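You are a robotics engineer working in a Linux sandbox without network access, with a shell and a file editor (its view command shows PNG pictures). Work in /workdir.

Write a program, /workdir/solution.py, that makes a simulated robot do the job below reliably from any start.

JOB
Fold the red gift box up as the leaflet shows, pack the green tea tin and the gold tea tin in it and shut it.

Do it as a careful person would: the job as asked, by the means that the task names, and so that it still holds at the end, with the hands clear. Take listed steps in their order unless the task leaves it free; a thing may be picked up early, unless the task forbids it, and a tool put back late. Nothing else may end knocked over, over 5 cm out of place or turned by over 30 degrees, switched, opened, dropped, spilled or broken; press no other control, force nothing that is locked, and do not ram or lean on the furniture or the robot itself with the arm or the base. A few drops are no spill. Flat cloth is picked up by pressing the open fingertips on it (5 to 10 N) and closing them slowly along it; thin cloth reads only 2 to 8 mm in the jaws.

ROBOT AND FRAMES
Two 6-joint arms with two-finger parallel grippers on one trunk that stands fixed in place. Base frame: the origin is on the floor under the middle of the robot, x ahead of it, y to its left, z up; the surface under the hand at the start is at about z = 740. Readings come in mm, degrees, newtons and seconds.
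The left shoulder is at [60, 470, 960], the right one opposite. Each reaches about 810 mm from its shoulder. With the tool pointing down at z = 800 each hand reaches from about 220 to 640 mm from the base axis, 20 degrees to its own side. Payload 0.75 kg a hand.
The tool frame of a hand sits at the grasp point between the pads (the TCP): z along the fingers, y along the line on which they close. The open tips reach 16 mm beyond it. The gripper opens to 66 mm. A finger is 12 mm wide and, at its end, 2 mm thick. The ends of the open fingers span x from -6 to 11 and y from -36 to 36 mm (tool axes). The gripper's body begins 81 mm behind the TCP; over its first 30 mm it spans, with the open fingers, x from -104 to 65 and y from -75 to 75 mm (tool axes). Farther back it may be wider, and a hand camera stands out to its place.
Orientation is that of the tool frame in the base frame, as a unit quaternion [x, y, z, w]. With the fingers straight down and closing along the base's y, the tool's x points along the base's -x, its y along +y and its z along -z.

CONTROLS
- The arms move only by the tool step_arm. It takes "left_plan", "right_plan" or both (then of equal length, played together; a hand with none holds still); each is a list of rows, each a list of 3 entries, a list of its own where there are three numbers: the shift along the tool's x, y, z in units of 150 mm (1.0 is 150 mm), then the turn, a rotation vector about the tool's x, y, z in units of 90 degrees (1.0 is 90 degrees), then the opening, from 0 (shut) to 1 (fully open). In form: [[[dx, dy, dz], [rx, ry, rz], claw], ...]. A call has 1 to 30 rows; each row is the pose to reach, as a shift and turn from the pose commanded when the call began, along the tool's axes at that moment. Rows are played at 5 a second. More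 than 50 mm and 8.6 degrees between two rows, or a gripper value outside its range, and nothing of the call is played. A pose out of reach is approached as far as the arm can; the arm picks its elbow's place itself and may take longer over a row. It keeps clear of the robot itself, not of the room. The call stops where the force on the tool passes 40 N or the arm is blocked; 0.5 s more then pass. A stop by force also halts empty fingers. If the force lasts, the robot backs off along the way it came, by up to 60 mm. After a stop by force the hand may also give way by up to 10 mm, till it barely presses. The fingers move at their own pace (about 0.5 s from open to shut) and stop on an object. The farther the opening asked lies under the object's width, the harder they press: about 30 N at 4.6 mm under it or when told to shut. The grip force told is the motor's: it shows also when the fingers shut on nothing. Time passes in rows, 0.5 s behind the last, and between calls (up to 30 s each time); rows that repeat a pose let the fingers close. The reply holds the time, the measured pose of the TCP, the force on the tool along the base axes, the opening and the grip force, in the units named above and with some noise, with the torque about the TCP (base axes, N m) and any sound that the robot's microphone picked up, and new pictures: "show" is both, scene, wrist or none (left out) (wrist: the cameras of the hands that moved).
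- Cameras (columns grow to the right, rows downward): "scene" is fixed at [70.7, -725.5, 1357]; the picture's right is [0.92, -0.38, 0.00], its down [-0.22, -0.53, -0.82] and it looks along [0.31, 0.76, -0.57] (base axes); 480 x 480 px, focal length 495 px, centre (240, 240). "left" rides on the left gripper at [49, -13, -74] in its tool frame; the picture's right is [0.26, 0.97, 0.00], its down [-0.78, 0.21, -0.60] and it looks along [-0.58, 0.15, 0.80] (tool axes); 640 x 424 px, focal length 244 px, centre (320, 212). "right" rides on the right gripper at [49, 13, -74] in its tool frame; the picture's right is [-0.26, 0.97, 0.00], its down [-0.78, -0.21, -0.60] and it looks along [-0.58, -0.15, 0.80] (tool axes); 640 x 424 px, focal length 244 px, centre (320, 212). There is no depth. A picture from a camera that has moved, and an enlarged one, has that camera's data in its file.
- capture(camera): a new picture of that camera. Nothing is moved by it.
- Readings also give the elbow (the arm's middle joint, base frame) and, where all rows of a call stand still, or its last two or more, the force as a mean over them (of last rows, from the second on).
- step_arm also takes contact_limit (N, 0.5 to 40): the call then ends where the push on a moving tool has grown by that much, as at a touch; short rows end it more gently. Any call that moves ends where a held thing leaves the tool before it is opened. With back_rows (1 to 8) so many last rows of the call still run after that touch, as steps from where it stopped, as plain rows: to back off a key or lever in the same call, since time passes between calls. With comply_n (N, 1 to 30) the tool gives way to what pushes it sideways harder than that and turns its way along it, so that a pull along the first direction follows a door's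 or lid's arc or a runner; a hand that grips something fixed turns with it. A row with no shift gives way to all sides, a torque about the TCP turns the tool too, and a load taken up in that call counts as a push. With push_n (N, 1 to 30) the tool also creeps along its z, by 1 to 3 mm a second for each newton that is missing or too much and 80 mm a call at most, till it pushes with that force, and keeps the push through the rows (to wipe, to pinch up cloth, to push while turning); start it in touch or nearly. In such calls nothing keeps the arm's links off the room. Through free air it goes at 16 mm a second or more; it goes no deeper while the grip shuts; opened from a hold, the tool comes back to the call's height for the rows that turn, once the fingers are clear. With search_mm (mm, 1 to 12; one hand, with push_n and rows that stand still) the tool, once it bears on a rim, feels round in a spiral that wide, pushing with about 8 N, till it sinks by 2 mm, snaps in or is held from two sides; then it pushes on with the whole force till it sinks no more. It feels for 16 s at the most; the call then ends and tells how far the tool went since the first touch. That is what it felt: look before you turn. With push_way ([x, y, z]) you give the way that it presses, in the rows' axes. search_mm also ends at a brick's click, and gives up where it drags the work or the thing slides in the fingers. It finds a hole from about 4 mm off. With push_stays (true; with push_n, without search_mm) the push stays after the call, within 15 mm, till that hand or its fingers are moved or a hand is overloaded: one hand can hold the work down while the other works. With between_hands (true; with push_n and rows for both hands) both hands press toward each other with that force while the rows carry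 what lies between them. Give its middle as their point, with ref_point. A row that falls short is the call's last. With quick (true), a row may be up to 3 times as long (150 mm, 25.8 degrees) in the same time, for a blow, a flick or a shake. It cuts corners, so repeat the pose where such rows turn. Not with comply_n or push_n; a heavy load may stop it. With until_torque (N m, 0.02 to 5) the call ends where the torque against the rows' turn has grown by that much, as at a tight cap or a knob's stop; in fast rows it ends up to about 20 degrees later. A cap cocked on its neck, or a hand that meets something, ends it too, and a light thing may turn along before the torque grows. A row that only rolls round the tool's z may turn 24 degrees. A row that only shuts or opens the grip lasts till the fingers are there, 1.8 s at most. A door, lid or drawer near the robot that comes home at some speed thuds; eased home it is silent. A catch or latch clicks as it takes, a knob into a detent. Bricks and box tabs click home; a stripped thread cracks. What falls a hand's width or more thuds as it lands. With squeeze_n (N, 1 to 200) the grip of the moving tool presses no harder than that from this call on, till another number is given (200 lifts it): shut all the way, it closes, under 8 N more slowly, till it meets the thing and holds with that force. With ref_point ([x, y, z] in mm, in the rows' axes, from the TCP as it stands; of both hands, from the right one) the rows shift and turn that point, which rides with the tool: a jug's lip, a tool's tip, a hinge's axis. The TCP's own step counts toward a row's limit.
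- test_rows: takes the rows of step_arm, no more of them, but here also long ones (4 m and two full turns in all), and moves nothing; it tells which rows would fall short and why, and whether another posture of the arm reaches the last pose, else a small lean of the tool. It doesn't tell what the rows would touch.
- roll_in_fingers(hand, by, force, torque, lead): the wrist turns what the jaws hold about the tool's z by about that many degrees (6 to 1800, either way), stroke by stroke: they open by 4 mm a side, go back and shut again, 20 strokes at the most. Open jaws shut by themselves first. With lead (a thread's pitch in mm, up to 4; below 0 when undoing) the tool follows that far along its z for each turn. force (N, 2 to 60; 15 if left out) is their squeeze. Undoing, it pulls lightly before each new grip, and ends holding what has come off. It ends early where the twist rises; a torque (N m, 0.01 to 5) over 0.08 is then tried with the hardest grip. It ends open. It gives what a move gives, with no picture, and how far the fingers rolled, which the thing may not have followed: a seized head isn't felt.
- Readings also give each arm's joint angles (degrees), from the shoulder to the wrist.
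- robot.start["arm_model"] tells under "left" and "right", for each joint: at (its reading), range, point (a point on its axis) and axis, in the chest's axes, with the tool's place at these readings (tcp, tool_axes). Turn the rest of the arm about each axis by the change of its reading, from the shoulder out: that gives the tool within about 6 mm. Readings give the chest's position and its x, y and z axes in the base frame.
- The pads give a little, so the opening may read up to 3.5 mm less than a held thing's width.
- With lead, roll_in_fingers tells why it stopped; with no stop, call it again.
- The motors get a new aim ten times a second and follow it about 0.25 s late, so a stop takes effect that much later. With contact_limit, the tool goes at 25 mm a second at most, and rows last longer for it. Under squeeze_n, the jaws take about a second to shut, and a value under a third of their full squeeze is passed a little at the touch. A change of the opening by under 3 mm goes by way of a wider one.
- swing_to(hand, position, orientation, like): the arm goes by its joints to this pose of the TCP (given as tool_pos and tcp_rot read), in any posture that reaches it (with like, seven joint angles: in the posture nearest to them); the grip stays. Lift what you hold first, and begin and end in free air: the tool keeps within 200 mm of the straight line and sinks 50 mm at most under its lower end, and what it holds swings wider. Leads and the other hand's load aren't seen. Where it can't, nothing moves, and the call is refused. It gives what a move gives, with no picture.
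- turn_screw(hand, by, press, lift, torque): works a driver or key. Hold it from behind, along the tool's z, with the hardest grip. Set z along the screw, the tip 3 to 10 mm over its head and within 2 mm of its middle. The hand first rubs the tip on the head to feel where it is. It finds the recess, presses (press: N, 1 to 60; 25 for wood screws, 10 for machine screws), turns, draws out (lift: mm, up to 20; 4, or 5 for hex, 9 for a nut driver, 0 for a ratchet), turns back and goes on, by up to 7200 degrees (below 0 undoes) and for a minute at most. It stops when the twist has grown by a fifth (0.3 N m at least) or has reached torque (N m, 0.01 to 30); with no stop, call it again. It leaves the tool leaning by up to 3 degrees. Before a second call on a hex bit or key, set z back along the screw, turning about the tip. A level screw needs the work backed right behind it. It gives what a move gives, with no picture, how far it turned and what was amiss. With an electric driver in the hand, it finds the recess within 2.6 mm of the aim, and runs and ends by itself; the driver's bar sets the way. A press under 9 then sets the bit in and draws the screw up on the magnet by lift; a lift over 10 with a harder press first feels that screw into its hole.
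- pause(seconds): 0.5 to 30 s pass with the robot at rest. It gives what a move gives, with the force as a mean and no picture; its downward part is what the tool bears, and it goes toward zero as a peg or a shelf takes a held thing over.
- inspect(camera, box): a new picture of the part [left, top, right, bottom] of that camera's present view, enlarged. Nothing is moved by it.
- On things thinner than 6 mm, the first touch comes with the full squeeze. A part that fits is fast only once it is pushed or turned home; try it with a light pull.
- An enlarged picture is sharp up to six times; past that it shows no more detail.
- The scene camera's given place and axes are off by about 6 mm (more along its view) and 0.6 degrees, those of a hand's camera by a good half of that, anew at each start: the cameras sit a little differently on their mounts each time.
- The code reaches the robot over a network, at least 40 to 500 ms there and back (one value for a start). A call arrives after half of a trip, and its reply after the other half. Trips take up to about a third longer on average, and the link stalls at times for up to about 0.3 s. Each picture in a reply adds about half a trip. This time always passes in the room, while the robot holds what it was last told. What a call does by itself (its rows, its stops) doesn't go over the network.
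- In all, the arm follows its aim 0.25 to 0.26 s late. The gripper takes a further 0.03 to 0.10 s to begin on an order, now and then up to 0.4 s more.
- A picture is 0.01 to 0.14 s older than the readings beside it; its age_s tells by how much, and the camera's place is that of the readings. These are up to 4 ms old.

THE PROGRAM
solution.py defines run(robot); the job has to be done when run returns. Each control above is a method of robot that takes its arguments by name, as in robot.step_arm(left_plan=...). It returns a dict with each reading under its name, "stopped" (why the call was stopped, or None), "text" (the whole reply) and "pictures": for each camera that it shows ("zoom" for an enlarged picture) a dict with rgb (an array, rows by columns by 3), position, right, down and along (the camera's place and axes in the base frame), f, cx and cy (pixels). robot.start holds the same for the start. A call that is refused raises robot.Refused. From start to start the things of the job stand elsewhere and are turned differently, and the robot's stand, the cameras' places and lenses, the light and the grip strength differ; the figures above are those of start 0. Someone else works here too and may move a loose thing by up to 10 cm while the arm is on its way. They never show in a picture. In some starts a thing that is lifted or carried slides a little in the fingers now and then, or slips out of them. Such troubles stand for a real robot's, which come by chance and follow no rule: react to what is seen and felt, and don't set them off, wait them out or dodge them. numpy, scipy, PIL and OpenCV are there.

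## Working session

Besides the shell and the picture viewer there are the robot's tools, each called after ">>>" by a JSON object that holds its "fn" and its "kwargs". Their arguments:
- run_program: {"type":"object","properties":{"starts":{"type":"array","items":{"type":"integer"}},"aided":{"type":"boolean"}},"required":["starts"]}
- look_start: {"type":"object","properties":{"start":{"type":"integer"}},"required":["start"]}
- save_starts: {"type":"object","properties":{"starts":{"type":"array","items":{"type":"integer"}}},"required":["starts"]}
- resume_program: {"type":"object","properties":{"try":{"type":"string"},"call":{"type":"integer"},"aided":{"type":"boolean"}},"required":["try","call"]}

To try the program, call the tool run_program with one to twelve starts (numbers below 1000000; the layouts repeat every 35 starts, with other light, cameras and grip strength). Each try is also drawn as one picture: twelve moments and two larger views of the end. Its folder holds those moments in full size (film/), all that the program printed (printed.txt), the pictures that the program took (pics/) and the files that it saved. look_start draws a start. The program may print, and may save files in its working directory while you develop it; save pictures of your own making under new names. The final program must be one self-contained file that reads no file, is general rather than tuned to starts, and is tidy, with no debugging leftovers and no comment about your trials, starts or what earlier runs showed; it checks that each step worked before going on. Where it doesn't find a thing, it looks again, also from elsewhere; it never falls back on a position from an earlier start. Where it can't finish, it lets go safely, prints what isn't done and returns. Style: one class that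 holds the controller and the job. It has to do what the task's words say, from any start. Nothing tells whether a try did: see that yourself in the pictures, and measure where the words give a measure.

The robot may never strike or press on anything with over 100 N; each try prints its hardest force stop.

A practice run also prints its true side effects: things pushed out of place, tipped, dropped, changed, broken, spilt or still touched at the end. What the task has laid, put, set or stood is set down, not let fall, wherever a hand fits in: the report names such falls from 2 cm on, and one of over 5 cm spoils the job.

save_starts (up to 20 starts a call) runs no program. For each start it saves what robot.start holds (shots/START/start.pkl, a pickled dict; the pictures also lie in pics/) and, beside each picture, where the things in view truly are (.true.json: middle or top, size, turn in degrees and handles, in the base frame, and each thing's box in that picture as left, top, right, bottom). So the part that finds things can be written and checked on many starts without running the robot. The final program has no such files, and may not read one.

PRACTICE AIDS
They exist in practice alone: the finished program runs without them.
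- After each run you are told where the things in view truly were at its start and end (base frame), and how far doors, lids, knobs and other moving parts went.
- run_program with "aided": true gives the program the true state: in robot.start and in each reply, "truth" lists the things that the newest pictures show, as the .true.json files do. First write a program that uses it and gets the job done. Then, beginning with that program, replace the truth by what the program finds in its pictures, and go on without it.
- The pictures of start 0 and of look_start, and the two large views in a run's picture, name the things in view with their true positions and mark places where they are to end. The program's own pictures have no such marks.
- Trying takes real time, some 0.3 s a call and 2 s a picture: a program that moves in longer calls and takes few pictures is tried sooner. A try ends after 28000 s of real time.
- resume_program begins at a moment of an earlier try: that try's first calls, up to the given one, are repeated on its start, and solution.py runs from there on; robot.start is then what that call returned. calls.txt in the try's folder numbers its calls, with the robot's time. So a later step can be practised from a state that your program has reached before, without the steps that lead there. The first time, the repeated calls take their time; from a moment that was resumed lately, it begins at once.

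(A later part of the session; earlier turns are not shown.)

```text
truly, at the start (base frame, mm): red gift box middle [441.0, 95.0, 741.0], turned 163.0 degrees; green tea tin middle [577.0, 379.0, 750.0], turned 116.0 degrees; red gift box inside top [440.0, 93.0, 743.0], turned 163.0 degrees; gold tea tin middle [551.0, -297.0, 750.0], turned 106.0 degrees; red gift box lid middle [380.0, -107.0, 741.0], turned to -0.0 degrees (shut 90.0, open 0.0); red gift box right lid wing middle [281.0, -81.0, 741.0], turned to 0.0 degrees (shut 90.0, open 0.0); red gift box lid flap middle [351.0, -202.0, 741.0], turned to 0.0 degrees (shut 90.0, open 0.0); red gift box back wall middle [410.0, -9.0, 741.0], turned to -0.0 degrees (shut 90.0, open 0.0); red gift box right back ear middle [302.0, 25.0, 741.0], turned to 0.0 degrees (shut 90.0, open 0.0); red gift box left lid wing middle [477.0, -140.0, 741.0], turned to 0.0 degrees (shut 90.0, open 0.0); red gift box right front ear middle [364.0, 230.0, 741.0], turned to -0.0 degrees (shut 90.0, open 0.0); red gift box left back ear middle [518.0, -41.0, 741.0], turned to 0.0 degrees (shut 90.0, open 0.0); red gift box front wall middle [472.0, 198.0, 741.0], turned to -0.0 degrees (shut 90.0, open 0.0); red gift box wall top middle [481.0, 227.0, 741.0], turned to -0.0 degrees (shut 90.0, open 0.0); red gift box inner wall middle [489.0, 255.0, 741.0], turned to -0.0 degrees (shut 90.0, open 0.0); red gift box right side middle [333.0, 128.0, 741.0], turned to -0.0 degrees (shut 90.0, open 0.0)
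truly, at the end (base frame, mm): red gift box middle [404.0, -5.0, 741.0], turned 180.0 degrees; red gift box wall top middle [404.0, 74.0, 795.0], turned to 82.8 degrees (shut 90.0, open 0.0); red gift box front wall middle [405.0, 77.0, 768.0], turned to 89.5 degrees (shut 90.0, open 0.0); red gift box inner wall middle [404.0, 70.0, 769.0], turned to 96.9 degrees (shut 90.0, open 0.0); red gift box lid flap middle [404.0, 65.0, 766.0], turned to 84.5 degrees (shut 90.0, open 0.0); red gift box lid middle [404.0, -12.0, 791.0], turned to 94.7 degrees (shut 90.0, open 0.0); red gift box left lid wing middle [483.0, -10.0, 771.0], turned to 98.9 degrees (shut 90.0, open 0.0); red gift box left side middle [490.0, -5.0, 768.0], turned to 90.9 degrees (shut 90.0, open 0.0); red gift box right lid wing middle [325.0, -9.0, 771.0], turned to 98.9 degrees (shut 90.0, open 0.0); red gift box right side middle [318.0, -5.0, 768.0], turned to 90.5 degrees (shut 90.0, open 0.0); red gift box back wall middle [404.0, -88.0, 768.0], turned to 87.8 degrees (shut 90.0, open 0.0); dotted back panel middle [520.0, -520.0, 812.0], turned 0.0 degrees; red gift box right back ear middle [347.0, -83.0, 768.0], turned to 89.5 degrees (shut 90.0, open 0.0); gift box leaflet middle [798.0, -113.0, 873.0], turned -99.0 degrees
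truly, parts that move: red gift box lid turns from 90 (shut) to 0 (open) degrees: -0 at the start, -0.2 to 94.7 on the way, 94.7 at the end; red gift box right lid wing turns from 90 (shut) to 0 (open) degrees: 0 at the start, 0 to 172 on the way, 98.9 at the end; red gift box lid flap turns from 90 (shut) to 0 (open) degrees: 0 at the start, 0 to 119 on the way, 84.5 at the end; red gift box back wall turns from 90 (shut) to 0 (open) degrees: -0 at the start, -0.2 to 90.5 on the way, 87.8 at the end; red gift box right back ear turns from 90 (shut) to 0 (open) degrees: 0 at the start, -58.7 to 160.9 on the way, 89.5 at the end; red gift box left lid wing turns from 90 (shut) to 0 (open) degrees: 0 at the start, 0 to 172 on the way, 98.9 at the end; red gift box right front ear turns from 90 (shut) to 0 (open) degrees: -0 at the start, -54.3 to 159.1 on the way, 89.6 at the end; red gift box left back ear turns from 90 (shut) to 0 (open) degrees: 0 at the start, -56.3 to 163 on the way, 89.5 at the end
The box is folded, packed and shut.

start 2101: the program ran to its end; ended at 885 s after 313 calls; force stops 0; side effects: none; picture: runs/074_start2101/film.png
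truly, at the start (base frame, mm): red gift box middle [364.0, 83.0, 741.0], turned 171.0 degrees; green tea tin middle [426.0, 444.0, 750.0], turned -88.0 degrees; red gift box inside top [364.0, 81.0, 743.0], turned 171.0 degrees; gold tea tin middle [410.0, -269.0, 750.0], turned 138.0 degrees; red gift box back wall middle [347.0, -24.0, 741.0], turned to -0.0 degrees (shut 90.0, open 0.0); red gift box lid middle [331.0, -126.0, 741.0], turned to 0.0 degrees (shut 90.0, open 0.0); red gift box left back ear middle [459.0, -41.0, 741.0], turned to 0.0 degrees (shut 90.0, open 0.0); red gift box left lid wing middle [432.0, -145.0, 741.0], turned to 0.0 degrees (shut 90.0, open 0.0); red gift box right back ear middle [236.0, -6.0, 741.0], turned to 0.0 degrees (shut 90.0, open 0.0); red gift box right lid wing middle [230.0, -113.0, 741.0], turned to 0.0 degrees (shut 90.0, open 0.0); red gift box lid flap middle [316.0, -223.0, 741.0], turned to 0.0 degrees (shut 90.0, open 0.0); red gift box left side middle [476.0, 65.0, 741.0], turned to -0.0 degrees (shut 90.0, open 0.0); red gift box right side middle [253.0, 101.0, 741.0], turned to -0.0 degrees (shut 90.0, open 0.0); red gift box inner wall middle [391.0, 248.0, 741.0], turned to -0.0 degrees (shut 90.0, open 0.0); red gift box wall top middle [386.0, 219.0, 741.0], turned to -0.0 degrees (shut 90.0, open 0.0); red gift box front wall middle [381.0, 190.0, 741.0], turned to -0.0 degrees (shut 90.0, open 0.0)
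truly, at the end (base frame, mm): red gift box middle [398.0, -1.0, 741.0], turned 179.0 degrees; red gift box wall top middle [400.0, 77.0, 795.0], turned to 80.3 degrees (shut 90.0, open 0.0); red gift box front wall middle [400.0, 80.0, 768.0], turned to 89.6 degrees (shut 90.0, open 0.0); red gift box inner wall middle [399.0, 73.0, 770.0], turned to 98.8 degrees (shut 90.0, open 0.0); red gift box lid flap middle [399.0, 69.0, 766.0], turned to 85.1 degrees (shut 90.0, open 0.0); dotted back panel middle [420.0, -470.0, 812.0], turned 0.0 degrees; red gift box lid middle [398.0, -8.0, 791.0], turned to 94.7 degrees (shut 90.0, open 0.0); red gift box right lid wing middle [319.0, -4.0, 771.0], turned to 98.9 degrees (shut 90.0, open 0.0); red gift box right side middle [312.0, 0.0, 768.0], turned to 90.4 degrees (shut 90.0, open 0.0); red gift box left lid wing middle [477.0, -7.0, 771.0], turned to 99.4 degrees (shut 90.0, open 0.0); red gift box left side middle [484.0, -3.0, 768.0], turned to 90.9 degrees (shut 90.0, open 0.0); red gift box back wall middle [396.0, -84.0, 768.0], turned to 87.8 degrees (shut 90.0, open 0.0); upright middle [555.0, -545.0, 829.0], turned -90.0 degrees; gift box leaflet middle [699.0, 49.0, 873.0], turned -81.0 degrees; front sign middle [285.0, -575.0, 764.0], turned -90.0 degrees; upright middle [555.0, -605.0, 829.0], turned -90.0 degrees
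truly, parts that move: red gift box back wall turns from 90 (shut) to 0 (open) degrees: -0 at the start, -0.2 to 90.5 on the way, 87.8 at the end; red gift box lid turns from 90 (shut) to 0 (open) degrees: 0 at the start, -0.2 to 94.7 on the way, 94.7 at the end; red gift box left back ear turns from 90 (shut) to 0 (open) degrees: 0 at the start, -59.4 to 163 on the way, 89.5 at the end; red gift box left lid wing turns from 90 (shut) to 0 (open) degrees: 0 at the start, 0 to 172 on the way, 99.4 at the end; red gift box right back ear turns from 90 (shut) to 0 (open) degrees: 0 at the start, -60.4 to 162.3 on the way, 89.5 at the end; red gift box right lid wing turns from 90 (shut) to 0 (open) degrees: 0 at the start, 0 to 172 on the way, 98.9 at the end; red gift box lid flap turns from 90 (shut) to 0 (open) degrees: 0 at the start, 0 to 118 on the way, 85.1 at the end; red gift box left side turns from 90 (shut) to 0 (open) degrees: -0 at the start, -0 to 155 on the way, 90.9 at the end
The box is folded, packed and shut.

start 2102: the program ran to its end; ended at 874 s after 324 calls; force stops 0; side effects: none; picture: runs/074_start2102/film.png
truly, at the start (base frame, mm): red gift box middle [389.0, 148.0, 741.0], turned 142.0 degrees; green tea tin middle [386.0, 447.0, 750.0], turned 95.0 degrees; red gift box inside top [388.0, 147.0, 743.0], turned 142.0 degrees; gold tea tin middle [396.0, -309.0, 750.0], turned -71.0 degrees; red gift box right front ear middle [366.0, 302.0, 741.0], turned to -0.0 degrees (shut 90.0, open 0.0); red gift box wall top middle [474.0, 257.0, 741.0], turned to -0.0 degrees (shut 90.0, open 0.0); red gift box front wall middle [456.0, 233.0, 741.0], turned to -0.0 degrees (shut 90.0, open 0.0); red gift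 box right side middle [300.0, 218.0, 741.0], turned to 0.0 degrees (shut 90.0, open 0.0); red gift box inner wall middle [492.0, 280.0, 741.0], turned to -0.0 degrees (shut 90.0, open 0.0); red gift box left back ear middle [412.0, -6.0, 741.0], turned to 0.0 degrees (shut 90.0, open 0.0); red gift box left lid wing middle [338.0, -84.0, 741.0], turned to 0.0 degrees (shut 90.0, open 0.0); red gift box back wall middle [323.0, 63.0, 741.0], turned to -0.0 degrees (shut 90.0, open 0.0); red gift box lid middle [259.0, -18.0, 741.0], turned to -0.0 degrees (shut 90.0, open 0.0); red gift box left side middle [478.0, 78.0, 741.0], turned to -0.0 degrees (shut 90.0, open 0.0); red gift box lid flap middle [199.0, -96.0, 741.0], turned to 0.0 degrees (shut 90.0, open 0.0); red gift box right lid wing middle [176.0, 42.0, 741.0], turned to 0.0 degrees (shut 90.0, open 0.0)
truly, at the end (base frame, mm): red gift box middle [402.0, 6.0, 741.0], turned -179.0 degrees; red gift box wall top middle [401.0, 84.0, 795.0], turned to 81.0 degrees (shut 90.0, open 0.0); red gift box front wall middle [401.0, 88.0, 768.0], turned to 89.5 degrees (shut 90.0, open 0.0); red gift box inner wall middle [401.0, 81.0, 769.0], turned to 98.1 degrees (shut 90.0, open 0.0); red gift box lid flap middle [401.0, 76.0, 766.0], turned to 85.1 degrees (shut 90.0, open 0.0); dotted back panel middle [420.0, -470.0, 812.0], turned 0.0 degrees; red gift box lid middle [402.0, -1.0, 791.0], turned to 94.7 degrees (shut 90.0, open 0.0); red gift box left lid wing middle [481.0, 2.0, 771.0], turned to 99.0 degrees (shut 90.0, open 0.0); red gift box right lid wing middle [323.0, 0.0, 771.0], turned to 98.5 degrees (shut 90.0, open 0.0); red gift box left side middle [488.0, 7.0, 768.0], turned to 90.8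 degrees (shut 90.0, open 0.0); red gift box right side middle [316.0, 5.0, 768.0], turned to 90.3 degrees (shut 90.0, open 0.0); red gift box back wall middle [403.0, -77.0, 768.0], turned to 87.8 degrees (shut 90.0, open 0.0); upright middle [555.0, -545.0, 829.0], turned -90.0 degrees; front sign middle [285.0, -575.0, 764.0], turned -90.0 degrees; gift box leaflet middle [703.0, 14.0, 873.0], turned -98.0 degrees; pink ticket middle [445.0, -610.0, 766.0], turned -90.0 degrees
truly, parts that move: red gift box right front ear turns from 90 (shut) to 0 (open) degrees: -0 at the start, -53.3 to 161.1 on the way, 89.6 at the end; red gift box wall top turns from 90 (shut) to 0 (open) degrees: -0 at the start, -0 to 97.7 on the way, 81 at the end; red gift box front wall turns from 90 (shut) to 0 (open) degrees: -0 at the start, -0.1 to 90.5 on the way, 89.5 at the end; red gift box right side turns from 90 (shut) to 0 (open) degrees: 0 at the start, 0 to 155 on the way, 90.3 at the end; red gift box inner wall turns from 90 (shut) to 0 (open) degrees: -0 at the start, -0 to 100.3 on the way, 98.1 at the end; red gift box left back ear turns from 90 (shut) to 0 (open) degrees: 0 at the start, -58.4 to 160.9 on the way, 89.5 at the end; red gift box left lid wing turns from 90 (shut) to 0 (open) degrees: 0 at the start, 0 to 172 on the way, 99 at the end; red gift box back wall turns from 90 (shut) to 0 (open) degrees: -0 at the start, -0.1 to 90.6 on the way, 87.8 at the end
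The box is folded, packed and shut.

start 2122: the program ran to its end; ended at 848 s after 333 calls; force stops 0; side effects: none; picture: runs/074_start2122/film.png
truly, at the start (base frame, mm): red gift box middle [401.0, 52.0, 741.0], turned 143.0 degrees; green tea tin middle [362.0, 380.0, 750.0], turned 75.0 degrees; red gift box inside top [400.0, 50.0, 743.0], turned 143.0 degrees; gold tea tin middle [417.0, -313.0, 750.0], turned 83.0 degrees; red gift box right front ear middle [376.0, 206.0, 741.0], turned to -0.0 degrees (shut 90.0, open 0.0); red gift box lid middle [273.0, -116.0, 741.0], turned to -0.0 degrees (shut 90.0, open 0.0); red gift box right lid wing middle [189.0, -57.0, 741.0], turned to 0.0 degrees (shut 90.0, open 0.0); red gift box back wall middle [335.0, -34.0, 741.0], turned to -0.0 degrees (shut 90.0, open 0.0); red gift box wall top middle [485.0, 162.0, 741.0], turned to -0.0 degrees (shut 90.0, open 0.0); red gift box lid flap middle [213.0, -195.0, 741.0], turned to 0.0 degrees (shut 90.0, open 0.0); red gift box front wall middle [467.0, 138.0, 741.0], turned to -0.0 degrees (shut 90.0, open 0.0); red gift box inner wall middle [502.0, 185.0, 741.0], turned to -0.0 degrees (shut 90.0, open 0.0); red gift box right side middle [311.0, 120.0, 741.0], turned to 0.0 degrees (shut 90.0, open 0.0); red gift box left lid wing middle [352.0, -181.0, 741.0], turned to 0.0 degrees (shut 90.0, open 0.0); red gift box right back ear middle [246.0, 35.0, 741.0], turned to 0.0 degrees (shut 90.0, open 0.0); red gift box left back ear middle [426.0, -102.0, 741.0], turned to 0.0 degrees (shut 90.0, open 0.0)
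truly, at the end (base frame, mm): red gift box middle [400.0, -8.0, 741.0], turned 179.0 degrees; red gift box wall top middle [401.0, 70.0, 795.0], turned to 81.7 degrees (shut 90.0, open 0.0); red gift box front wall middle [401.0, 74.0, 768.0], turned to 89.5 degrees (shut 90.0, open 0.0); red gift box inner wall middle [401.0, 67.0, 769.0], turned to 97.4 degrees (shut 90.0, open 0.0); red gift box lid flap middle [401.0, 62.0, 766.0], turned to 85.1 degrees (shut 90.0, open 0.0); red gift box lid middle [400.0, -15.0, 791.0], turned to 94.7 degrees (shut 90.0, open 0.0); red gift box left lid wing middle [479.0, -13.0, 771.0], turned to 97.9 degrees (shut 90.0, open 0.0); red gift box right lid wing middle [321.0, -12.0, 771.0], turned to 97.7 degrees (shut 90.0, open 0.0); red gift box left side middle [486.0, -9.0, 768.0], turned to 90.9 degrees (shut 90.0, open 0.0); red gift box right side middle [314.0, -7.0, 768.0], turned to 91.0 degrees (shut 90.0, open 0.0); dotted back panel middle [470.0, -520.0, 812.0], turned 0.0 degrees; red gift box back wall middle [399.0, -91.0, 768.0], turned to 87.8 degrees (shut 90.0, open 0.0); gift box leaflet middle [734.0, 67.0, 873.0], turned -93.0 degrees; front sign middle [335.0, -625.0, 764.0], turned -90.0 degrees; upright middle [605.0, -595.0, 829.0], turned -90.0 degrees; green ticket middle [415.0, -660.0, 766.0], turned -90.0 degrees
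truly, parts that move: red gift box right front ear turns from 90 (shut) to 0 (open) degrees: -0 at the start, -55.9 to 161.1 on the way, 89.6 at the end; red gift box lid turns from 90 (shut) to 0 (open) degrees: -0 at the start, -0.3 to 94.7 on the way, 94.7 at the end; red gift box right lid wing turns from 90 (shut) to 0 (open) degrees: 0 at the start, 0 to 172 on the way, 97.7 at the end; red gift box back wall turns from 90 (shut) to 0 (open) degrees: -0 at the start, -0.9 to 90.5 on the way, 87.8 at the end; red gift box wall top turns from 90 (shut) to 0 (open) degrees: -0 at the start, -0 to 97.8 on the way, 81.7 at the end; red gift box lid flap turns from 90 (shut) to 0 (open) degrees: 0 at the start, 0 to 116.7 on the way, 85.1 at the end; red gift box front wall turns from 90 (shut) to 0 (open) degrees: -0 at the start, -0 to 90.5 on the way, 89.5 at the end; red gift box inner wall turns from 90 (shut) to 0 (open) degrees: -0 at the start, -1.2 to 99.9 on the way, 97.4 at the end
The box is folded, packed and shut.
```

```bash
cd /workdir && ls runs | grep '^074' && ls runs/074_start2126 && cat runs/074_start2126/printed.txt | head -60 && ls runs/074_start2126/pics | tail -60
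```

```text
074_start2100
074_start2101
074_start2102
074_start2107
074_start2114
074_start2115
074_start2117
074_start2122
074_start2124
074_start2126
074_start2128
074_start2132
calls.txt
film
film.png
pics
printed.txt
solution.py
Trouble while trying to pack the gold tin: a move was stopped.
The box is folded, packed and shut.
287_left.json
287_left.png
288_zoom.json
288_zoom.png
296_left.json
296_left.png
297_right.json
297_right.png
298_zoom.json
298_zoom.png
300_right.json
300_right.png
306_right.json
306_right.png
308_right.json
308_right.png
310_right.json
310_right.png
318_left.json
318_left.png
319_right.json
319_right.png
320_zoom.json
320_zoom.png
324_left.json
324_left.png
325_zoom.json
325_zoom.png
327_left.json
327_left.png
328_zoom.json
328_zoom.png
330_left.json
330_left.png
331_zoom.json
331_zoom.png
336_right.json
336_right.png
338_right.json
338_right.png
350_left.json
350_left.png
351_right.json
351_right.png
352_zoom.json
352_zoom.png
355_left.json
355_left.png
356_zoom.json
356_zoom.png
366_left.json
366_left.png
367_zoom.json
367_zoom.png
380_left.json
380_left.png
381_right.json
381_right.png
382_zoom.json
382_zoom.png
```

```bash
cd /workdir && wc -l solution.py && cat t/mont.py && wc -l runs/074_start2126/calls.txt && grep -n -i -E "stop|left the|slip|thud|drop" runs/074_start2126/calls.txt | cut -c1-250 | head -40
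```

```text
1514 solution.py
import sys,numpy as np
from PIL import Image, ImageDraw
def mont(files,cols,out='t/m.png',w=None,label=True):
    ims=[Image.open(f).convert('RGB') if isinstance(f,str) else Image.fromarray(f) for f in files]
    if w: ims=[i.resize((w,int(i.height*w/i.width)),Image.LANCZOS) for i in ims]
    W=max(i.width for i in ims);H=max(i.height for i in ims)
    rows=(len(ims)+cols-1)//cols
    M=Image.new('RGB',(W*cols,H*rows))
    for k,i in enumerate(ims):
        if label and isinstance(files[k],str): ImageDraw.Draw(i).text((3,3),files[k].split('/')[-1],fill=(0,255,255))
        M.paste(i,(k%cols*W,k//cols*H))
    M.save(out)
if __name__=='__main__':
    mont(sys.argv[3:],int(sys.argv[1]),w=int(sys.argv[2]) or None)
335 runs/074_start2126/calls.txt
```

```bash
cd /workdir && sed -n 150,335p runs/074_start2126/calls.txt | cut -c1-140
```

```text
150 423.9 s step_arm
151 424.0 s capture
152 424.2 s capture
153 424.4 s inspect
154 430.8 s step_arm
155 432.5 s step_arm
156 435.6 s step_arm
157 435.7 s capture
158 435.9 s inspect
159 443.2 s step_arm
160 444.0 s step_arm
161 446.3 s step_arm
162 446.4 s capture
163 446.6 s inspect
164 453.9 s step_arm
165 454.9 s step_arm
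166 457.2 s step_arm
167 457.3 s capture
168 457.5 s inspect
169 464.8 s step_arm
170 465.7 s step_arm
171 468.0 s step_arm
172 468.1 s capture
173 468.4 s inspect
174 471.4 s step_arm
175 477.7 s step_arm
176 480.3 s pause
177 483.0 s step_arm
178 488.4 s step_arm
179 488.6 s capture
180 488.8 s capture
181 489.0 s inspect
182 495.4 s step_arm
183 497.0 s step_arm
184 502.0 s step_arm
185 502.2 s capture
186 502.4 s inspect
187 509.6 s step_arm
188 510.5 s step_arm
189 512.7 s step_arm
190 512.8 s capture
191 513.0 s inspect
192 516.2 s step_arm
193 521.5 s step_arm
194 524.7 s step_arm
195 530.3 s step_arm
196 530.5 s capture
197 530.7 s capture
198 530.9 s inspect
199 535.7 s step_arm
200 537.3 s step_arm
201 541.6 s step_arm
202 548.6 s step_arm
203 552.9 s step_arm
204 555.5 s step_arm
205 555.6 s capture
206 555.8 s inspect
207 561.8 s step_arm
208 568.7 s step_arm
209 575.3 s step_arm
210 576.3 s step_arm
211 585.0 s pause
212 588.2 s step_arm
213 594.1 s step_arm
214 595.7 s step_arm
215 595.8 s capture
216 596.0 s capture
217 596.2 s inspect
218 602.9 s step_arm
219 604.7 s step_arm
220 607.2 s step_arm
221 608.8 s step_arm
222 613.7 s step_arm
223 613.9 s capture
224 614.1 s capture
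225 614.4 s inspect
226 621.0 s step_arm
227 622.0 s step_arm
228 622.1 s capture
229 624.4 s step_arm
230 624.5 s capture
231 625.7 s step_arm
232 627.4 s step_arm
233 629.0 s step_arm
234 634.1 s step_arm
235 636.4 s step_arm
236 637.8 s step_arm
237 640.0 s step_arm
238 646.0 s step_arm
239 647.7 s step_arm
240 647.8 s capture
241 648.0 s capture
242 648.2 s inspect
243 654.8 s step_arm
244 656.4 s step_arm
245 656.5 s capture
246 656.7 s inspect
247 663.4 s step_arm
248 665.0 s step_arm
249 669.9 s step_arm
250 671.6 s step_arm
251 672.4 s step_arm
252 674.0 s step_arm
253 679.0 s step_arm
254 679.1 s capture
255 679.3 s capture
256 679.6 s inspect
257 684.9 s step_arm
258 685.1 s capture
259 688.0 s step_arm
260 689.8 s step_arm
261 693.0 s step_arm
262 695.7 s step_arm
263 695.8 s capture
264 699.1 s step_arm
265 699.3 s capture
266 701.5 s step_arm
267 701.6 s capture
268 702.9 s step_arm
269 704.5 s step_arm
270 706.4 s step_arm
271 709.1 s step_arm
272 711.0 s step_arm
273 717.8 s step_arm
274 720.3 s step_arm
275 720.4 s capture
276 720.6 s capture
277 720.8 s inspect
278 727.3 s step_arm
279 728.9 s step_arm
280 729.0 s capture
281 729.2 s inspect
282 732.1 s step_arm
283 732.2 s capture
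284 732.5 s inspect
285 735.5 s step_arm
286 735.6 s capture
287 735.9 s inspect
288 742.8 s step_arm
289 744.2 s step_arm
290 750.2 s step_arm
291 751.2 s step_arm
292 751.3 s capture
293 753.6 s step_arm
294 753.7 s capture
295 755.0 s step_arm
296 756.7 s step_arm
297 758.3 s step_arm
298 765.3 s step_arm
299 768.1 s step_arm
300 770.4 s step_arm
301 772.0 s step_arm
302 774.3 s step_arm
303 781.1 s step_arm
304 784.4 s step_arm
305 784.5 s capture
306 784.7 s capture
307 784.9 s inspect
308 791.3 s step_arm
309 793.0 s step_arm
310 793.1 s capture
311 793.3 s inspect
312 799.8 s step_arm
313 801.4 s step_arm
314 804.1 s step_arm
315 805.5 s step_arm
316 809.8 s step_arm
317 811.4 s step_arm
318 818.2 s step_arm
319 822.3 s step_arm
320 822.4 s capture
321 822.6 s inspect
322 829.9 s step_arm
323 831.5 s step_arm
324 834.0 s step_arm
325 835.7 s step_arm
326 836.9 s step_arm
327 838.1 s step_arm
328 840.0 s step_arm
329 850.6 s pause
330 852.2 s step_arm
331 854.2 s step_arm
332 858.5 s step_arm
333 858.6 s capture
334 858.9 s capture
335 859.3 s inspect
```

View /workdir/runs/074_start2126/film.png

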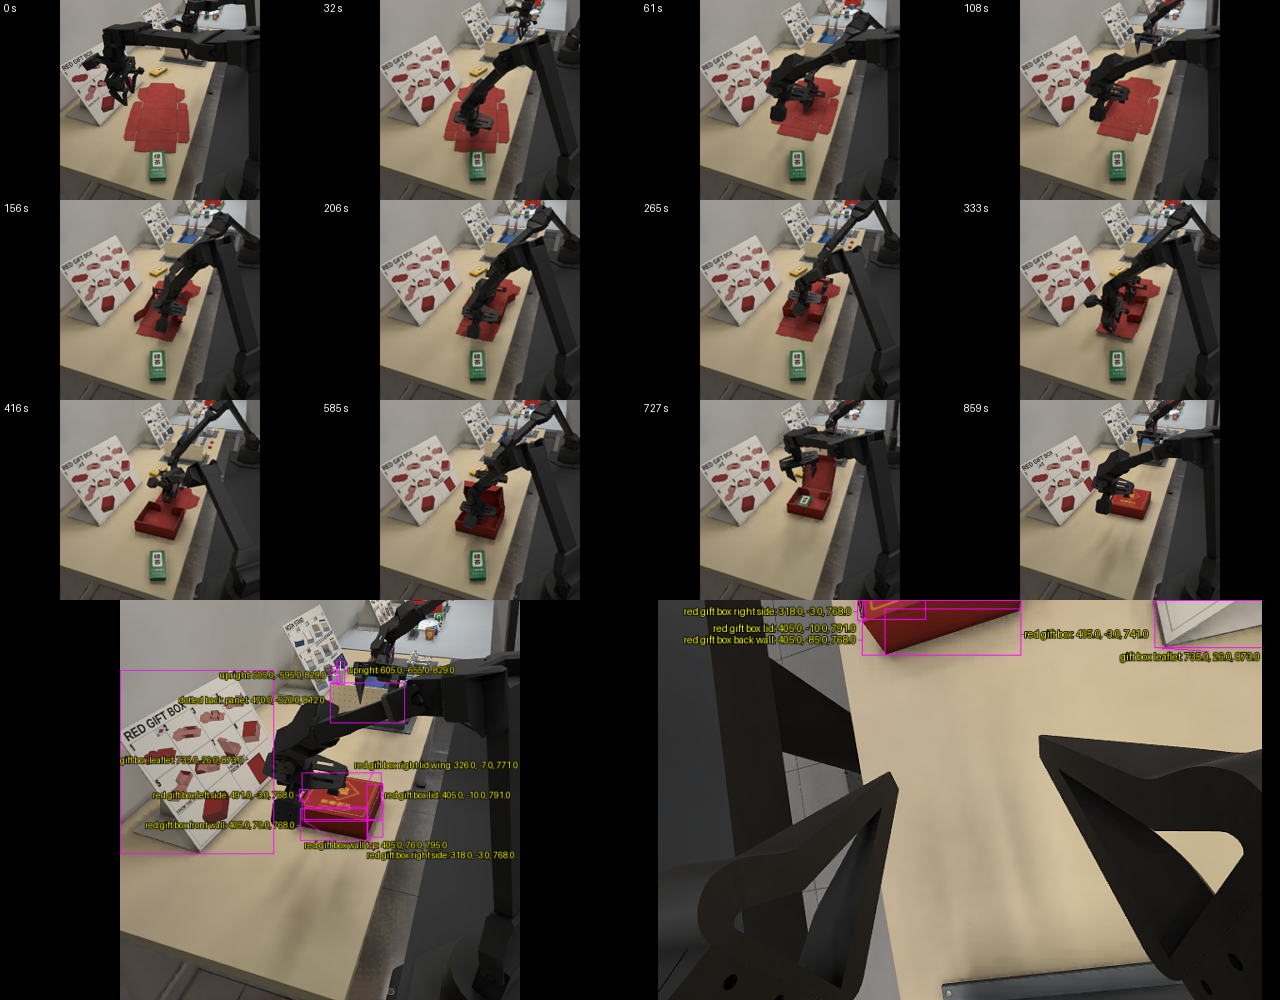

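```bash
cd /workdir && grep -n "def " solution.py | cut -c1-140
```

```text
32:def mirror_x(outline):
36:def mirror_y(outline):
40:def both_halves(outline):
108:def vec(*values):
112:def norm(v):
116:def unit(v):
120:def turn(degrees):
125:def turn_of(matrix):
129:def wrap(degrees):
133:def heading(v):
137:def attitude(azimuth, tilt=0.0, roll=0.0):
142:def project(camera, points):
148:def sample(image, pixels):
154:def hull_mask(pixels, shape):
159:def enclosed(row_sums, pixels):
167:def climb(score, values, steps):
185:    def __init__(self, robot):
202:    def make_arm(hand, start):
217:    def forward(arm, q):
228:    def inverse(self, arm, at, axes, q):
241:    def note(self, reply):
251:    def offsets(self, hand):
254:    def pose(self, hand):
258:    def aim(self, hand):
262:    def point(self, hand, ref=TIP):
266:    def lead(self, arm, q, sense, push):
273:    def line(self, hand, to=None, axes=None, ref=TIP, grip=None, push=None, speed=30.0, start=None, rows=1):
288:    def route(self, hand, *legs):
295:    def go(self, hand, to=None, axes=None, free=False, **leg):
298:    def joint_path(self, hand, path, q=None):
311:    def room(self, hand, axes, spots):
316:    def easiest(self, hand, stances, *spots):
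320:    def play(self, paths, free=False):
347:    def send(self, commands):
388:    def box_frames(self, state=None):
399:    def on_box(self, x, y, z=0.0):
404:    def in_box(self, point):
407:    def along_box(self, x, y, z=0.0):
410:    def angle(self, name):
413:    def expect(self, name, angle, spread):
421:    def outline_samples():
433:    def faces(camera, frames):
438:    def outline_points(self, camera, frames):
442:    def make_view(self, name, picture):
452:    def take(self, name):
457:    def take_close(self, points):
465:    def camera(self, view, state=None):
479:    def silhouette(self, camera, frames, shape, scale):
495:    def match_outline(self, view, camera, frames, reach):
504:        def covered(distance):
527:    def linearise(self, view, state, frames, reach):
551:    def fit(self, views, reaches, guess=None):
580:    def agreement(self, views, state):
586:    def update(self, views, tries=1, reaches=(16, 12, 8, 5, 3, 3)):
594:    def look(self, *hands, shift=3.0, scan=(), earlier=None):
602:        def score(state):
605:        def placed(values):
610:        def rating(values):
629:    def glance(self, hand, scan=()):
636:    def calibrate_mount(self, view):
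648:        def seen_with(mount):
680:    def find_shape(self, views, evidence, outlines, height, yaws):
700:    def on_map(self, view, image):
705:    def table_colour(self, views):
712:    def free_table(self, views):
725:    def footprint(place, margin):
732:    def tin_evidence(self, view, colour):
746:    def tin_corners(place, floor=0.0, margin=0.0):
750:    def find_tin(self, colour, views):
780:    def in_tray(self, place):
785:    def on_panel(self, name, x, y, z=-CARD / 2, **angles):
793:    def stance(self, camera_side, lean_x=0.0, lean_y=0.0):
799:    def inward(self, hand):
802:    def leaning(self, hand, lean, lean_x=0.0):
806:    def across(self, lean):
810:    def behind(self, hand, lean):
815:    def fingertip(axes, toward=None, width=OPENING):
820:    def rise(self, hand, height):
827:    def over(self, hand, to, axes, ref=TIP, grip=None, height=85.0):
837:    def move_over(self, hand, to, axes, ref=TIP, grip=None, height=85.0):
840:    def stand_back(self, over_lid=85.0):
847:    def press(self, hand, spot, force):
852:    def hold(self, hand, y, axes, force=18.0):
857:    def work(self, hand, path):
864:    def trace(self, hand, tip, legs):
869:    def pry(self, hand, creases, edge, hinge, axes, to, force=11.0):
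874:        def raised():
877:        def hover(height):
901:    def swing(self, hand, edge, hinge, axes, start, to, wait):
922:    def fold_up(self, hand, name, y, to, wait):
932:    def fold_side(self, side, attempt):
938:    def fold_ear(self, hand, name, to):
943:        def spot(angle, radius=46, height=10):
958:    def fold_ears(self, end, attempt):
966:    def right_sides(self, attempt):
979:    def roll_rows(self, keys):
981:        def spot(key):
994:    def roll_front(self, attempt):
1016:    def clicked(self):
1019:    def knead_front(self, x, lean):
1031:    def seat_front(self, attempt):
1042:    def carry_tray(self, place):
1055:    def fold_wing(self, side, attempt):
1060:    def fold_flap(self, attempt):
1067:    def lift_lid(self, to=55):
1071:        def grip_at(lid, bend=0.0, along=22):
1082:    def on_lid(self, back, total, along, gap=0.0):
1086:    def raise_back(self, attempt):
1111:    def shut_lid(self, attempt):
1121:        def push_lid(back, total, rows=1):
1126:        def push_flap(total, flap, force, gap=0):
1153:    def press_lid(self, attempt):
1169:    def hand_for(self, colour):
1173:    def tin_stance(self, hand, place, lean):
1180:    def seek_tins(self, colours):
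1193:    def close_in(self, colour, heights, lean=None, height=85.0):
1217:    def draw_tin(self, colour, slide):
1229:    def pick_tin(self, colour, lean):
1247:    def holds_tin(self, hand):
1250:    def lower_tin(self, hand, spot, axes, height):
1256:    def pack_tin(self, colour, slot, attempt):
1275:    def look_into_tray(self, colour):
1290:    def packed(self, colour):
1299:    def look_round(self, height):
1306:    def find_blank(self, views):
1316:    def survey(self):
1340:    def place_at(self, y, room=120):
1347:    def is_at(self, place):
1350:    def drag_blank(self, place):
1352:        def carried(own, part):
1375:    def withdraw(self):
1383:    def achieve(self, what, action, done, scan=(), first=None, then=None, over_lid=85.0):
1405:    def bring(self, how, place):
1408:    def in_way(self, tin, place, margin=0):
1416:    def way_out(self, colour, place):
1428:    def clear_tin(self, colour, place):
1443:    def lay_out(self):
1445:        def bother(y):
1457:    def fold_tray(self):
1474:    def fold_lid(self):
1482:    def pack(self):
1489:    def shut(self):
1490:        def down_to(total):
1497:    def run(self):
1513:def run(robot):
```

```bash
cd /workdir && sed -n 1165,1298p solution.py && sed -n 318,386p solution.py && sed -n 1375,1404p solution.py
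```

```text
            self.expect(name, angle, 4)

    # ------------------------------------------------------------------ the tins

    def hand_for(self, colour):
        """The hand on whose side of the back wall a tin lies."""
        return self.front_hand if self.in_box(vec(*self.tins[colour][:2], TABLE))[1] < 80 else self.lid_hand

    def tin_stance(self, hand, place, lean):
        """Closing across a tin and leaning along it, away from the shoulder; with no lean given, as reach asks."""
        way = place[:2] - self.arms[hand].points[0][:2]
        if lean is None:
            return attitude(heading(way), np.interp(norm(way), [400, 650], [5, 32]))
        return attitude(heading(way) + wrap(2 * (place[2] + 90 - heading(way))) / 2, lean)

    def seek_tins(self, colours):
        """Looks round till these tins are found; gives the views taken."""
        views = []
        for latest in self.look_round(250):
            views += latest
            for colour in list(colours):
                place = self.find_tin(colour, latest)
                if place is not None:
                    self.tins[colour], colours = place, set(colours) - {colour}
            if not colours:
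                return views
        raise Failure(f"the {' and the '.join(colours)} tin cannot be found")

    def close_in(self, colour, heights, lean=None, height=85.0):
        """Brings a hand down over a tin, looking at it from each height in turn, and again if it has been moved."""
        left_to_do = list(heights)
        for _ in range(len(heights) + 7):
            hand, place = self.hand_for(colour), self.tins[colour]
            axes = self.tin_stance(hand, place, lean)
            to = vec(*place[:2], TABLE + left_to_do[0]) + 0.3 * (left_to_do[0] - 30) * axes[:, 0] * [1, 1, 0]
            self.move_over(hand, to, axes, grip=1, height=height if len(left_to_do) >= len(heights) else 0)
            found, height = self.find_tin(colour, [self.take(hand)]), 85.0
            if found is None:
                if left_to_do[0] < 160:
                    left_to_do = [160, *heights]
                else:
                    self.seek_tins([colour])
                    self.stand_back(250)
                    left_to_do, height = list(heights), 250.0
                continue
            self.tins[colour] = found
            steady = norm(found[:2] - place[:2]) < 20 and abs(wrap(2 * (found[2] - place[2]))) < 30
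            left_to_do = left_to_do[1:] if steady else list(heights)
            if not left_to_do:
                return hand
        raise Failure(f"the {colour} tin does not keep its place")

    def draw_tin(self, colour, slide):
        """Draws a tin over the table under the shut fingers."""
        hand = self.close_in(colour, [90])
        spot, axes = vec(*self.tins[colour][:2], TABLE + TIN_HEIGHT), self.aim(hand)[1]
        to, tip = spot + [*slide, 0], self.fingertip(axes)
        self.move_over(hand, spot + 10 * UP, axes, tip, 0)
        self.play({hand: self.press(hand, spot, 13)})
        self.play({hand: self.route(hand, dict(push=6 * unit(to - spot) - 13 * UP, rows=2),
                                    dict(to=to, ref=tip, speed=6), dict(rows=2), *self.rise(hand, 0))})
        self.tins[colour][:2] = to[:2]
        self.close_in(colour, [90])

    def pick_tin(self, colour, lean):
        """Takes a tin by its long sides; one that lies too far out is drawn nearer first."""
        for _ in range(3):
            x, y = self.tins[colour][:2] - self.arms[self.hand_for(colour)].points[0][:2]
            if np.hypot(x, y) > 535 and not self.in_tray(self.tins[colour]):
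                self.draw_tin(colour, vec(np.sqrt(max(510 ** 2 - y ** 2, 250 ** 2)) - x, 0))
        hand = self.close_in(colour, [90, 34], lean)
        place = self.tins[colour]
        spot, axes = vec(*place[:2], TABLE + GRASP_HEIGHT), self.tin_stance(hand, place, lean)
        self.go(hand, spot + 22 * UP, axes, free=True, rows=2)
        self.go(hand, spot, speed=5)
        if self.point(hand)[2] > spot[2] + 6:
            raise Failure(f"a finger has landed on the {colour} tin")
        self.go(hand, grip=0, rows=4)
        if not self.holds_tin(hand):
            raise Failure(f"the {colour} tin is not in the fingers")
        return hand

    def holds_tin(self, hand):
        return self.arms[hand].grip == 0 and 50 < self.arms[hand].width < 59

    def lower_tin(self, hand, spot, axes, height):
        """Carries the held tin at a height and lowers it to a spot; tells whether it has come down there."""
        self.move_over(hand, vec(*spot[:2], TABLE + 75), axes, height=height)
        self.go(hand, spot, speed=7)
        return self.point(hand)[2] < spot[2] + 5

    def pack_tin(self, colour, slot, attempt):
        """Lays a tin on the box's floor at an x; if that fails, it goes back to where it lay."""
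        self.fallen, lean = None, 18 if self.hand_for(colour) == self.front_hand else 12
        hand = self.pick_tin(colour, lean)
        (at, axes), spot = self.aim(hand), self.on_box(slot, 0, RELEASE_HEIGHT)
        height = 90 if hand == self.front_hand else 240
        try:
            if not self.lower_tin(hand, spot, self.behind(hand, lean), height):
                raise Failure(f"the {colour} tin has landed on something")
        except Failure:
            if self.holds_tin(hand):
                self.lower_tin(hand, at + axes @ TIP, axes, height)
            else:
                self.fallen = colour
            raise
        self.go(hand, grip=60.5 / OPENING, rows=4)
        self.play({hand: self.route(hand, dict(to=spot + 24 * UP, speed=5), dict(to=spot + 66 * UP, speed=15))})
        self.tins[colour] = vec(*spot[:2], self.state[SLOT["box"]][2])

    def look_into_tray(self, colour):
        """Notes the corners of the tins in the tray; looks from more places if this or an earlier one does not show."""
        hand, expected, self.stowed = self.front_hand, {colour, *self.stowed}, {}
        for x, y in ((0, -58), (-70, -58), (50, -90)):
            self.move_over(hand, self.on_box(x * self.far, y, 220), self.behind(hand, 14))
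            view = self.look(hand)[0]
            for sought in self.tins.keys() - self.stowed.keys():
                found = self.find_tin(sought, [view])
                if found is not None and self.in_tray(found):
                    self.tins[sought] = found
                    self.stowed[sought] = np.array([self.in_box(corner) for corner in self.tin_corners(found)])
            if self.stowed.keys() >= expected:
                break
        self.stand_back()

    def packed(self, colour):
        """Whether a tin has been set down in the tray, clear of the walls and of where wings and flap will come."""
        if colour not in self.stowed or colour == self.fallen:
            return False
        x, y, _ = self.stowed[colour].T
        return np.abs(x).max() < 75 and -69 < y.min() and y.max() < 82

    # ------------------------------------------------------------------ the job

        return max(stances, key=lambda axes: min(self.room(hand, axes, spots), 7))

    def play(self, paths, free=False):
        """Plays paths of true poses. After a free one, the readings correct the tracked command."""
        count, commands = max(len(path) for path in paths.values()), {}
        plans = {hand: self.joint_path(hand, path) for hand, path in paths.items()}
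        for hand, joints in plans.items():
            if joints is None:
                raise Failure(f"the {hand} arm does not reach")
        for hand, path in paths.items():
            arm, commands[hand] = self.arms[hand], []
            for q, (_, _, grip, push) in zip(plans[hand], path):
                arm.sense = np.clip(arm.sense + (q - arm.q) / 0.12, -1, 1)
                arm.q, arm.grip, arm.push = q, grip, push
                commands[hand].append((*self.forward(arm, q + self.lead(arm, q, arm.sense, push))[:2], grip))
            commands[hand] += commands[hand][-1:] * (count - len(path))
        done = self.send(commands)
        for hand in paths:
            arm = self.arms[hand]
            if not done:
                arm.q, arm.push, arm.commanded, arm.in_step = arm.read_q.copy(), np.zeros(3), arm.read_pose, False
            elif free:
                at, axes = self.forward(arm, arm.read_q + self.lead(arm, arm.read_q, arm.sense, arm.push))[:2]
                gain, (old_at, old_axes) = 0.3 if arm.in_step else 1.0, arm.commanded
                arm.commanded = (old_at + gain * (at - old_at), old_axes @ turn(gain * turn_of(old_axes.T @ axes)))
                arm.in_step = True
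        if not done:
            raise Failure("a move was stopped")

    def send(self, commands):
        """Cuts commanded poses into rows and calls; tells whether all were played.

        A call also stops where card slides from between fingers that are not shut; its rest is then sent again.
        """
        rows, last = {hand: [] for hand in commands}, {hand: self.arms[hand].commanded for hand in commands}
        for poses in zip(*commands.values()):
            steps = [(pose[0] - last[hand][0], turn_of(last[hand][1].T @ pose[1])) for hand, pose in zip(rows, poses)]
            parts = int(max(max(norm(shift) / 48, norm(spin) / 8.4) for shift, spin in steps)) + 1
            for hand, pose, (shift, spin) in zip(rows, poses, steps):
                at, axes = last[hand]
                rows[hand] += [(at + shift * k / parts, axes @ turn(spin * k / parts), pose[2])
                               for k in range(1, parts + 1)]
                last[hand] = pose[:2]
        while any(rows.values()):
            count, plans, unplayed = 30, {}, dict(rows)
            for hand, left_over in rows.items():
                axes = self.arms[hand].commanded[1]
                turned = [norm(turn_of(axes.T @ row[1])) > 160 for row in left_over]
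                count = min(count, turned.index(True) if any(turned) else len(turned))
            for hand in rows:
                (at, axes), batch, rows[hand] = self.arms[hand].commanded, rows[hand][:count], rows[hand][count:]
                plans[hand + "_plan"] = [[(axes.T @ (to - at) / 150).tolist(), (turn_of(axes.T @ now) / 90).tolist(),
                                          float(grip)] for to, now, grip in batch]
                self.arms[hand].commanded = batch[-1][:2]
            try:
                reply = self.robot.step_arm(**plans)
            except self.robot.Refused:
                return False
            self.note(reply)
            slid = re.search(r"row (\d+) \((\w+) hand\): the held thing left", reply["text"])
            if slid and unplayed[slid[2]][int(slid[1]) - 1][2] > 0:
                for hand in rows:
                    self.arms[hand].commanded, self.arms[hand].in_step = self.arms[hand].read_pose, False
                return self.send({hand: poses[int(slid[1]) - 1:] for hand, poses in unplayed.items()})
            if reply["stopped"] or "out of reach" in reply["text"]:
                return False
        return True

    # ------------------------------------------------------------------ seeing the box
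    def withdraw(self):
        """Lets go of what the fingers hold and lifts both hands off whatever they touch."""
        paths = {}
        for hand, arm in self.arms.items():
            grip = min(1.0, (arm.width + 15) / OPENING) if arm.grip == 0 and arm.width > 1.5 else arm.grip
            paths[hand] = self.route(hand, dict(grip=grip, rows=4), *self.rise(hand, 90))
        self.play(paths, True)

    def achieve(self, what, action, done, scan=(), first=None, then=None, over_lid=85.0):
        """Tries an action, each time between what has to come first and then, till a look shows it done."""
        for attempt in range(4):
            if done():
                return
            if first:
                first()
            earlier = self.state.copy()
            try:
                action(min(attempt, 2))
                self.stand_back(over_lid)
            except Failure as trouble:
                print(f"Trouble while trying to {what}: {trouble}.")
                for way_back in (self.withdraw, partial(self.stand_back, over_lid)):
                    with suppress(Failure):
                        way_back()
            self.look(*HANDS, scan=scan, earlier=earlier)
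            if then:
                then()
        if not done():
            raise Failure(f"could not {what}")
```

```bash
cd /workdir && P=runs/074_start2126/pics && python3 t/mont.py 4 400 $P/300_right.png $P/306_right.png $P/308_right.png $P/310_right.png $P/318_left.png $P/319_right.png $P/320_zoom.png $P/324_left.png $P/327_left.png $P/330_left.png $P/336_right.png $P/338_right.png $P/350_left.png $P/351_right.png $P/355_left.png $P/352_zoom.png; ls $P | grep png | tail -50 | tr '\n' ' '
```

```text
222_right.png 223_zoom.png 227_right.png 228_zoom.png 234_left.png 235_right.png 236_zoom.png 244_right.png 245_zoom.png 255_left.png 256_right.png 257_zoom.png 263_left.png 264_right.png 265_zoom.png 269_left.png 271_left.png 281_left.png 282_right.png 283_zoom.png 287_left.png 288_zoom.png 296_left.png 297_right.png 298_zoom.png 300_right.png 306_right.png 308_right.png 310_right.png 318_left.png 319_right.png 320_zoom.png 324_left.png 325_zoom.png 327_left.png 328_zoom.png 330_left.png 331_zoom.png 336_right.png 338_right.png 350_left.png 351_right.png 352_zoom.png 355_left.png 356_zoom.png 366_left.png 367_zoom.png 380_left.png 381_right.png 382_zoom.png 
```

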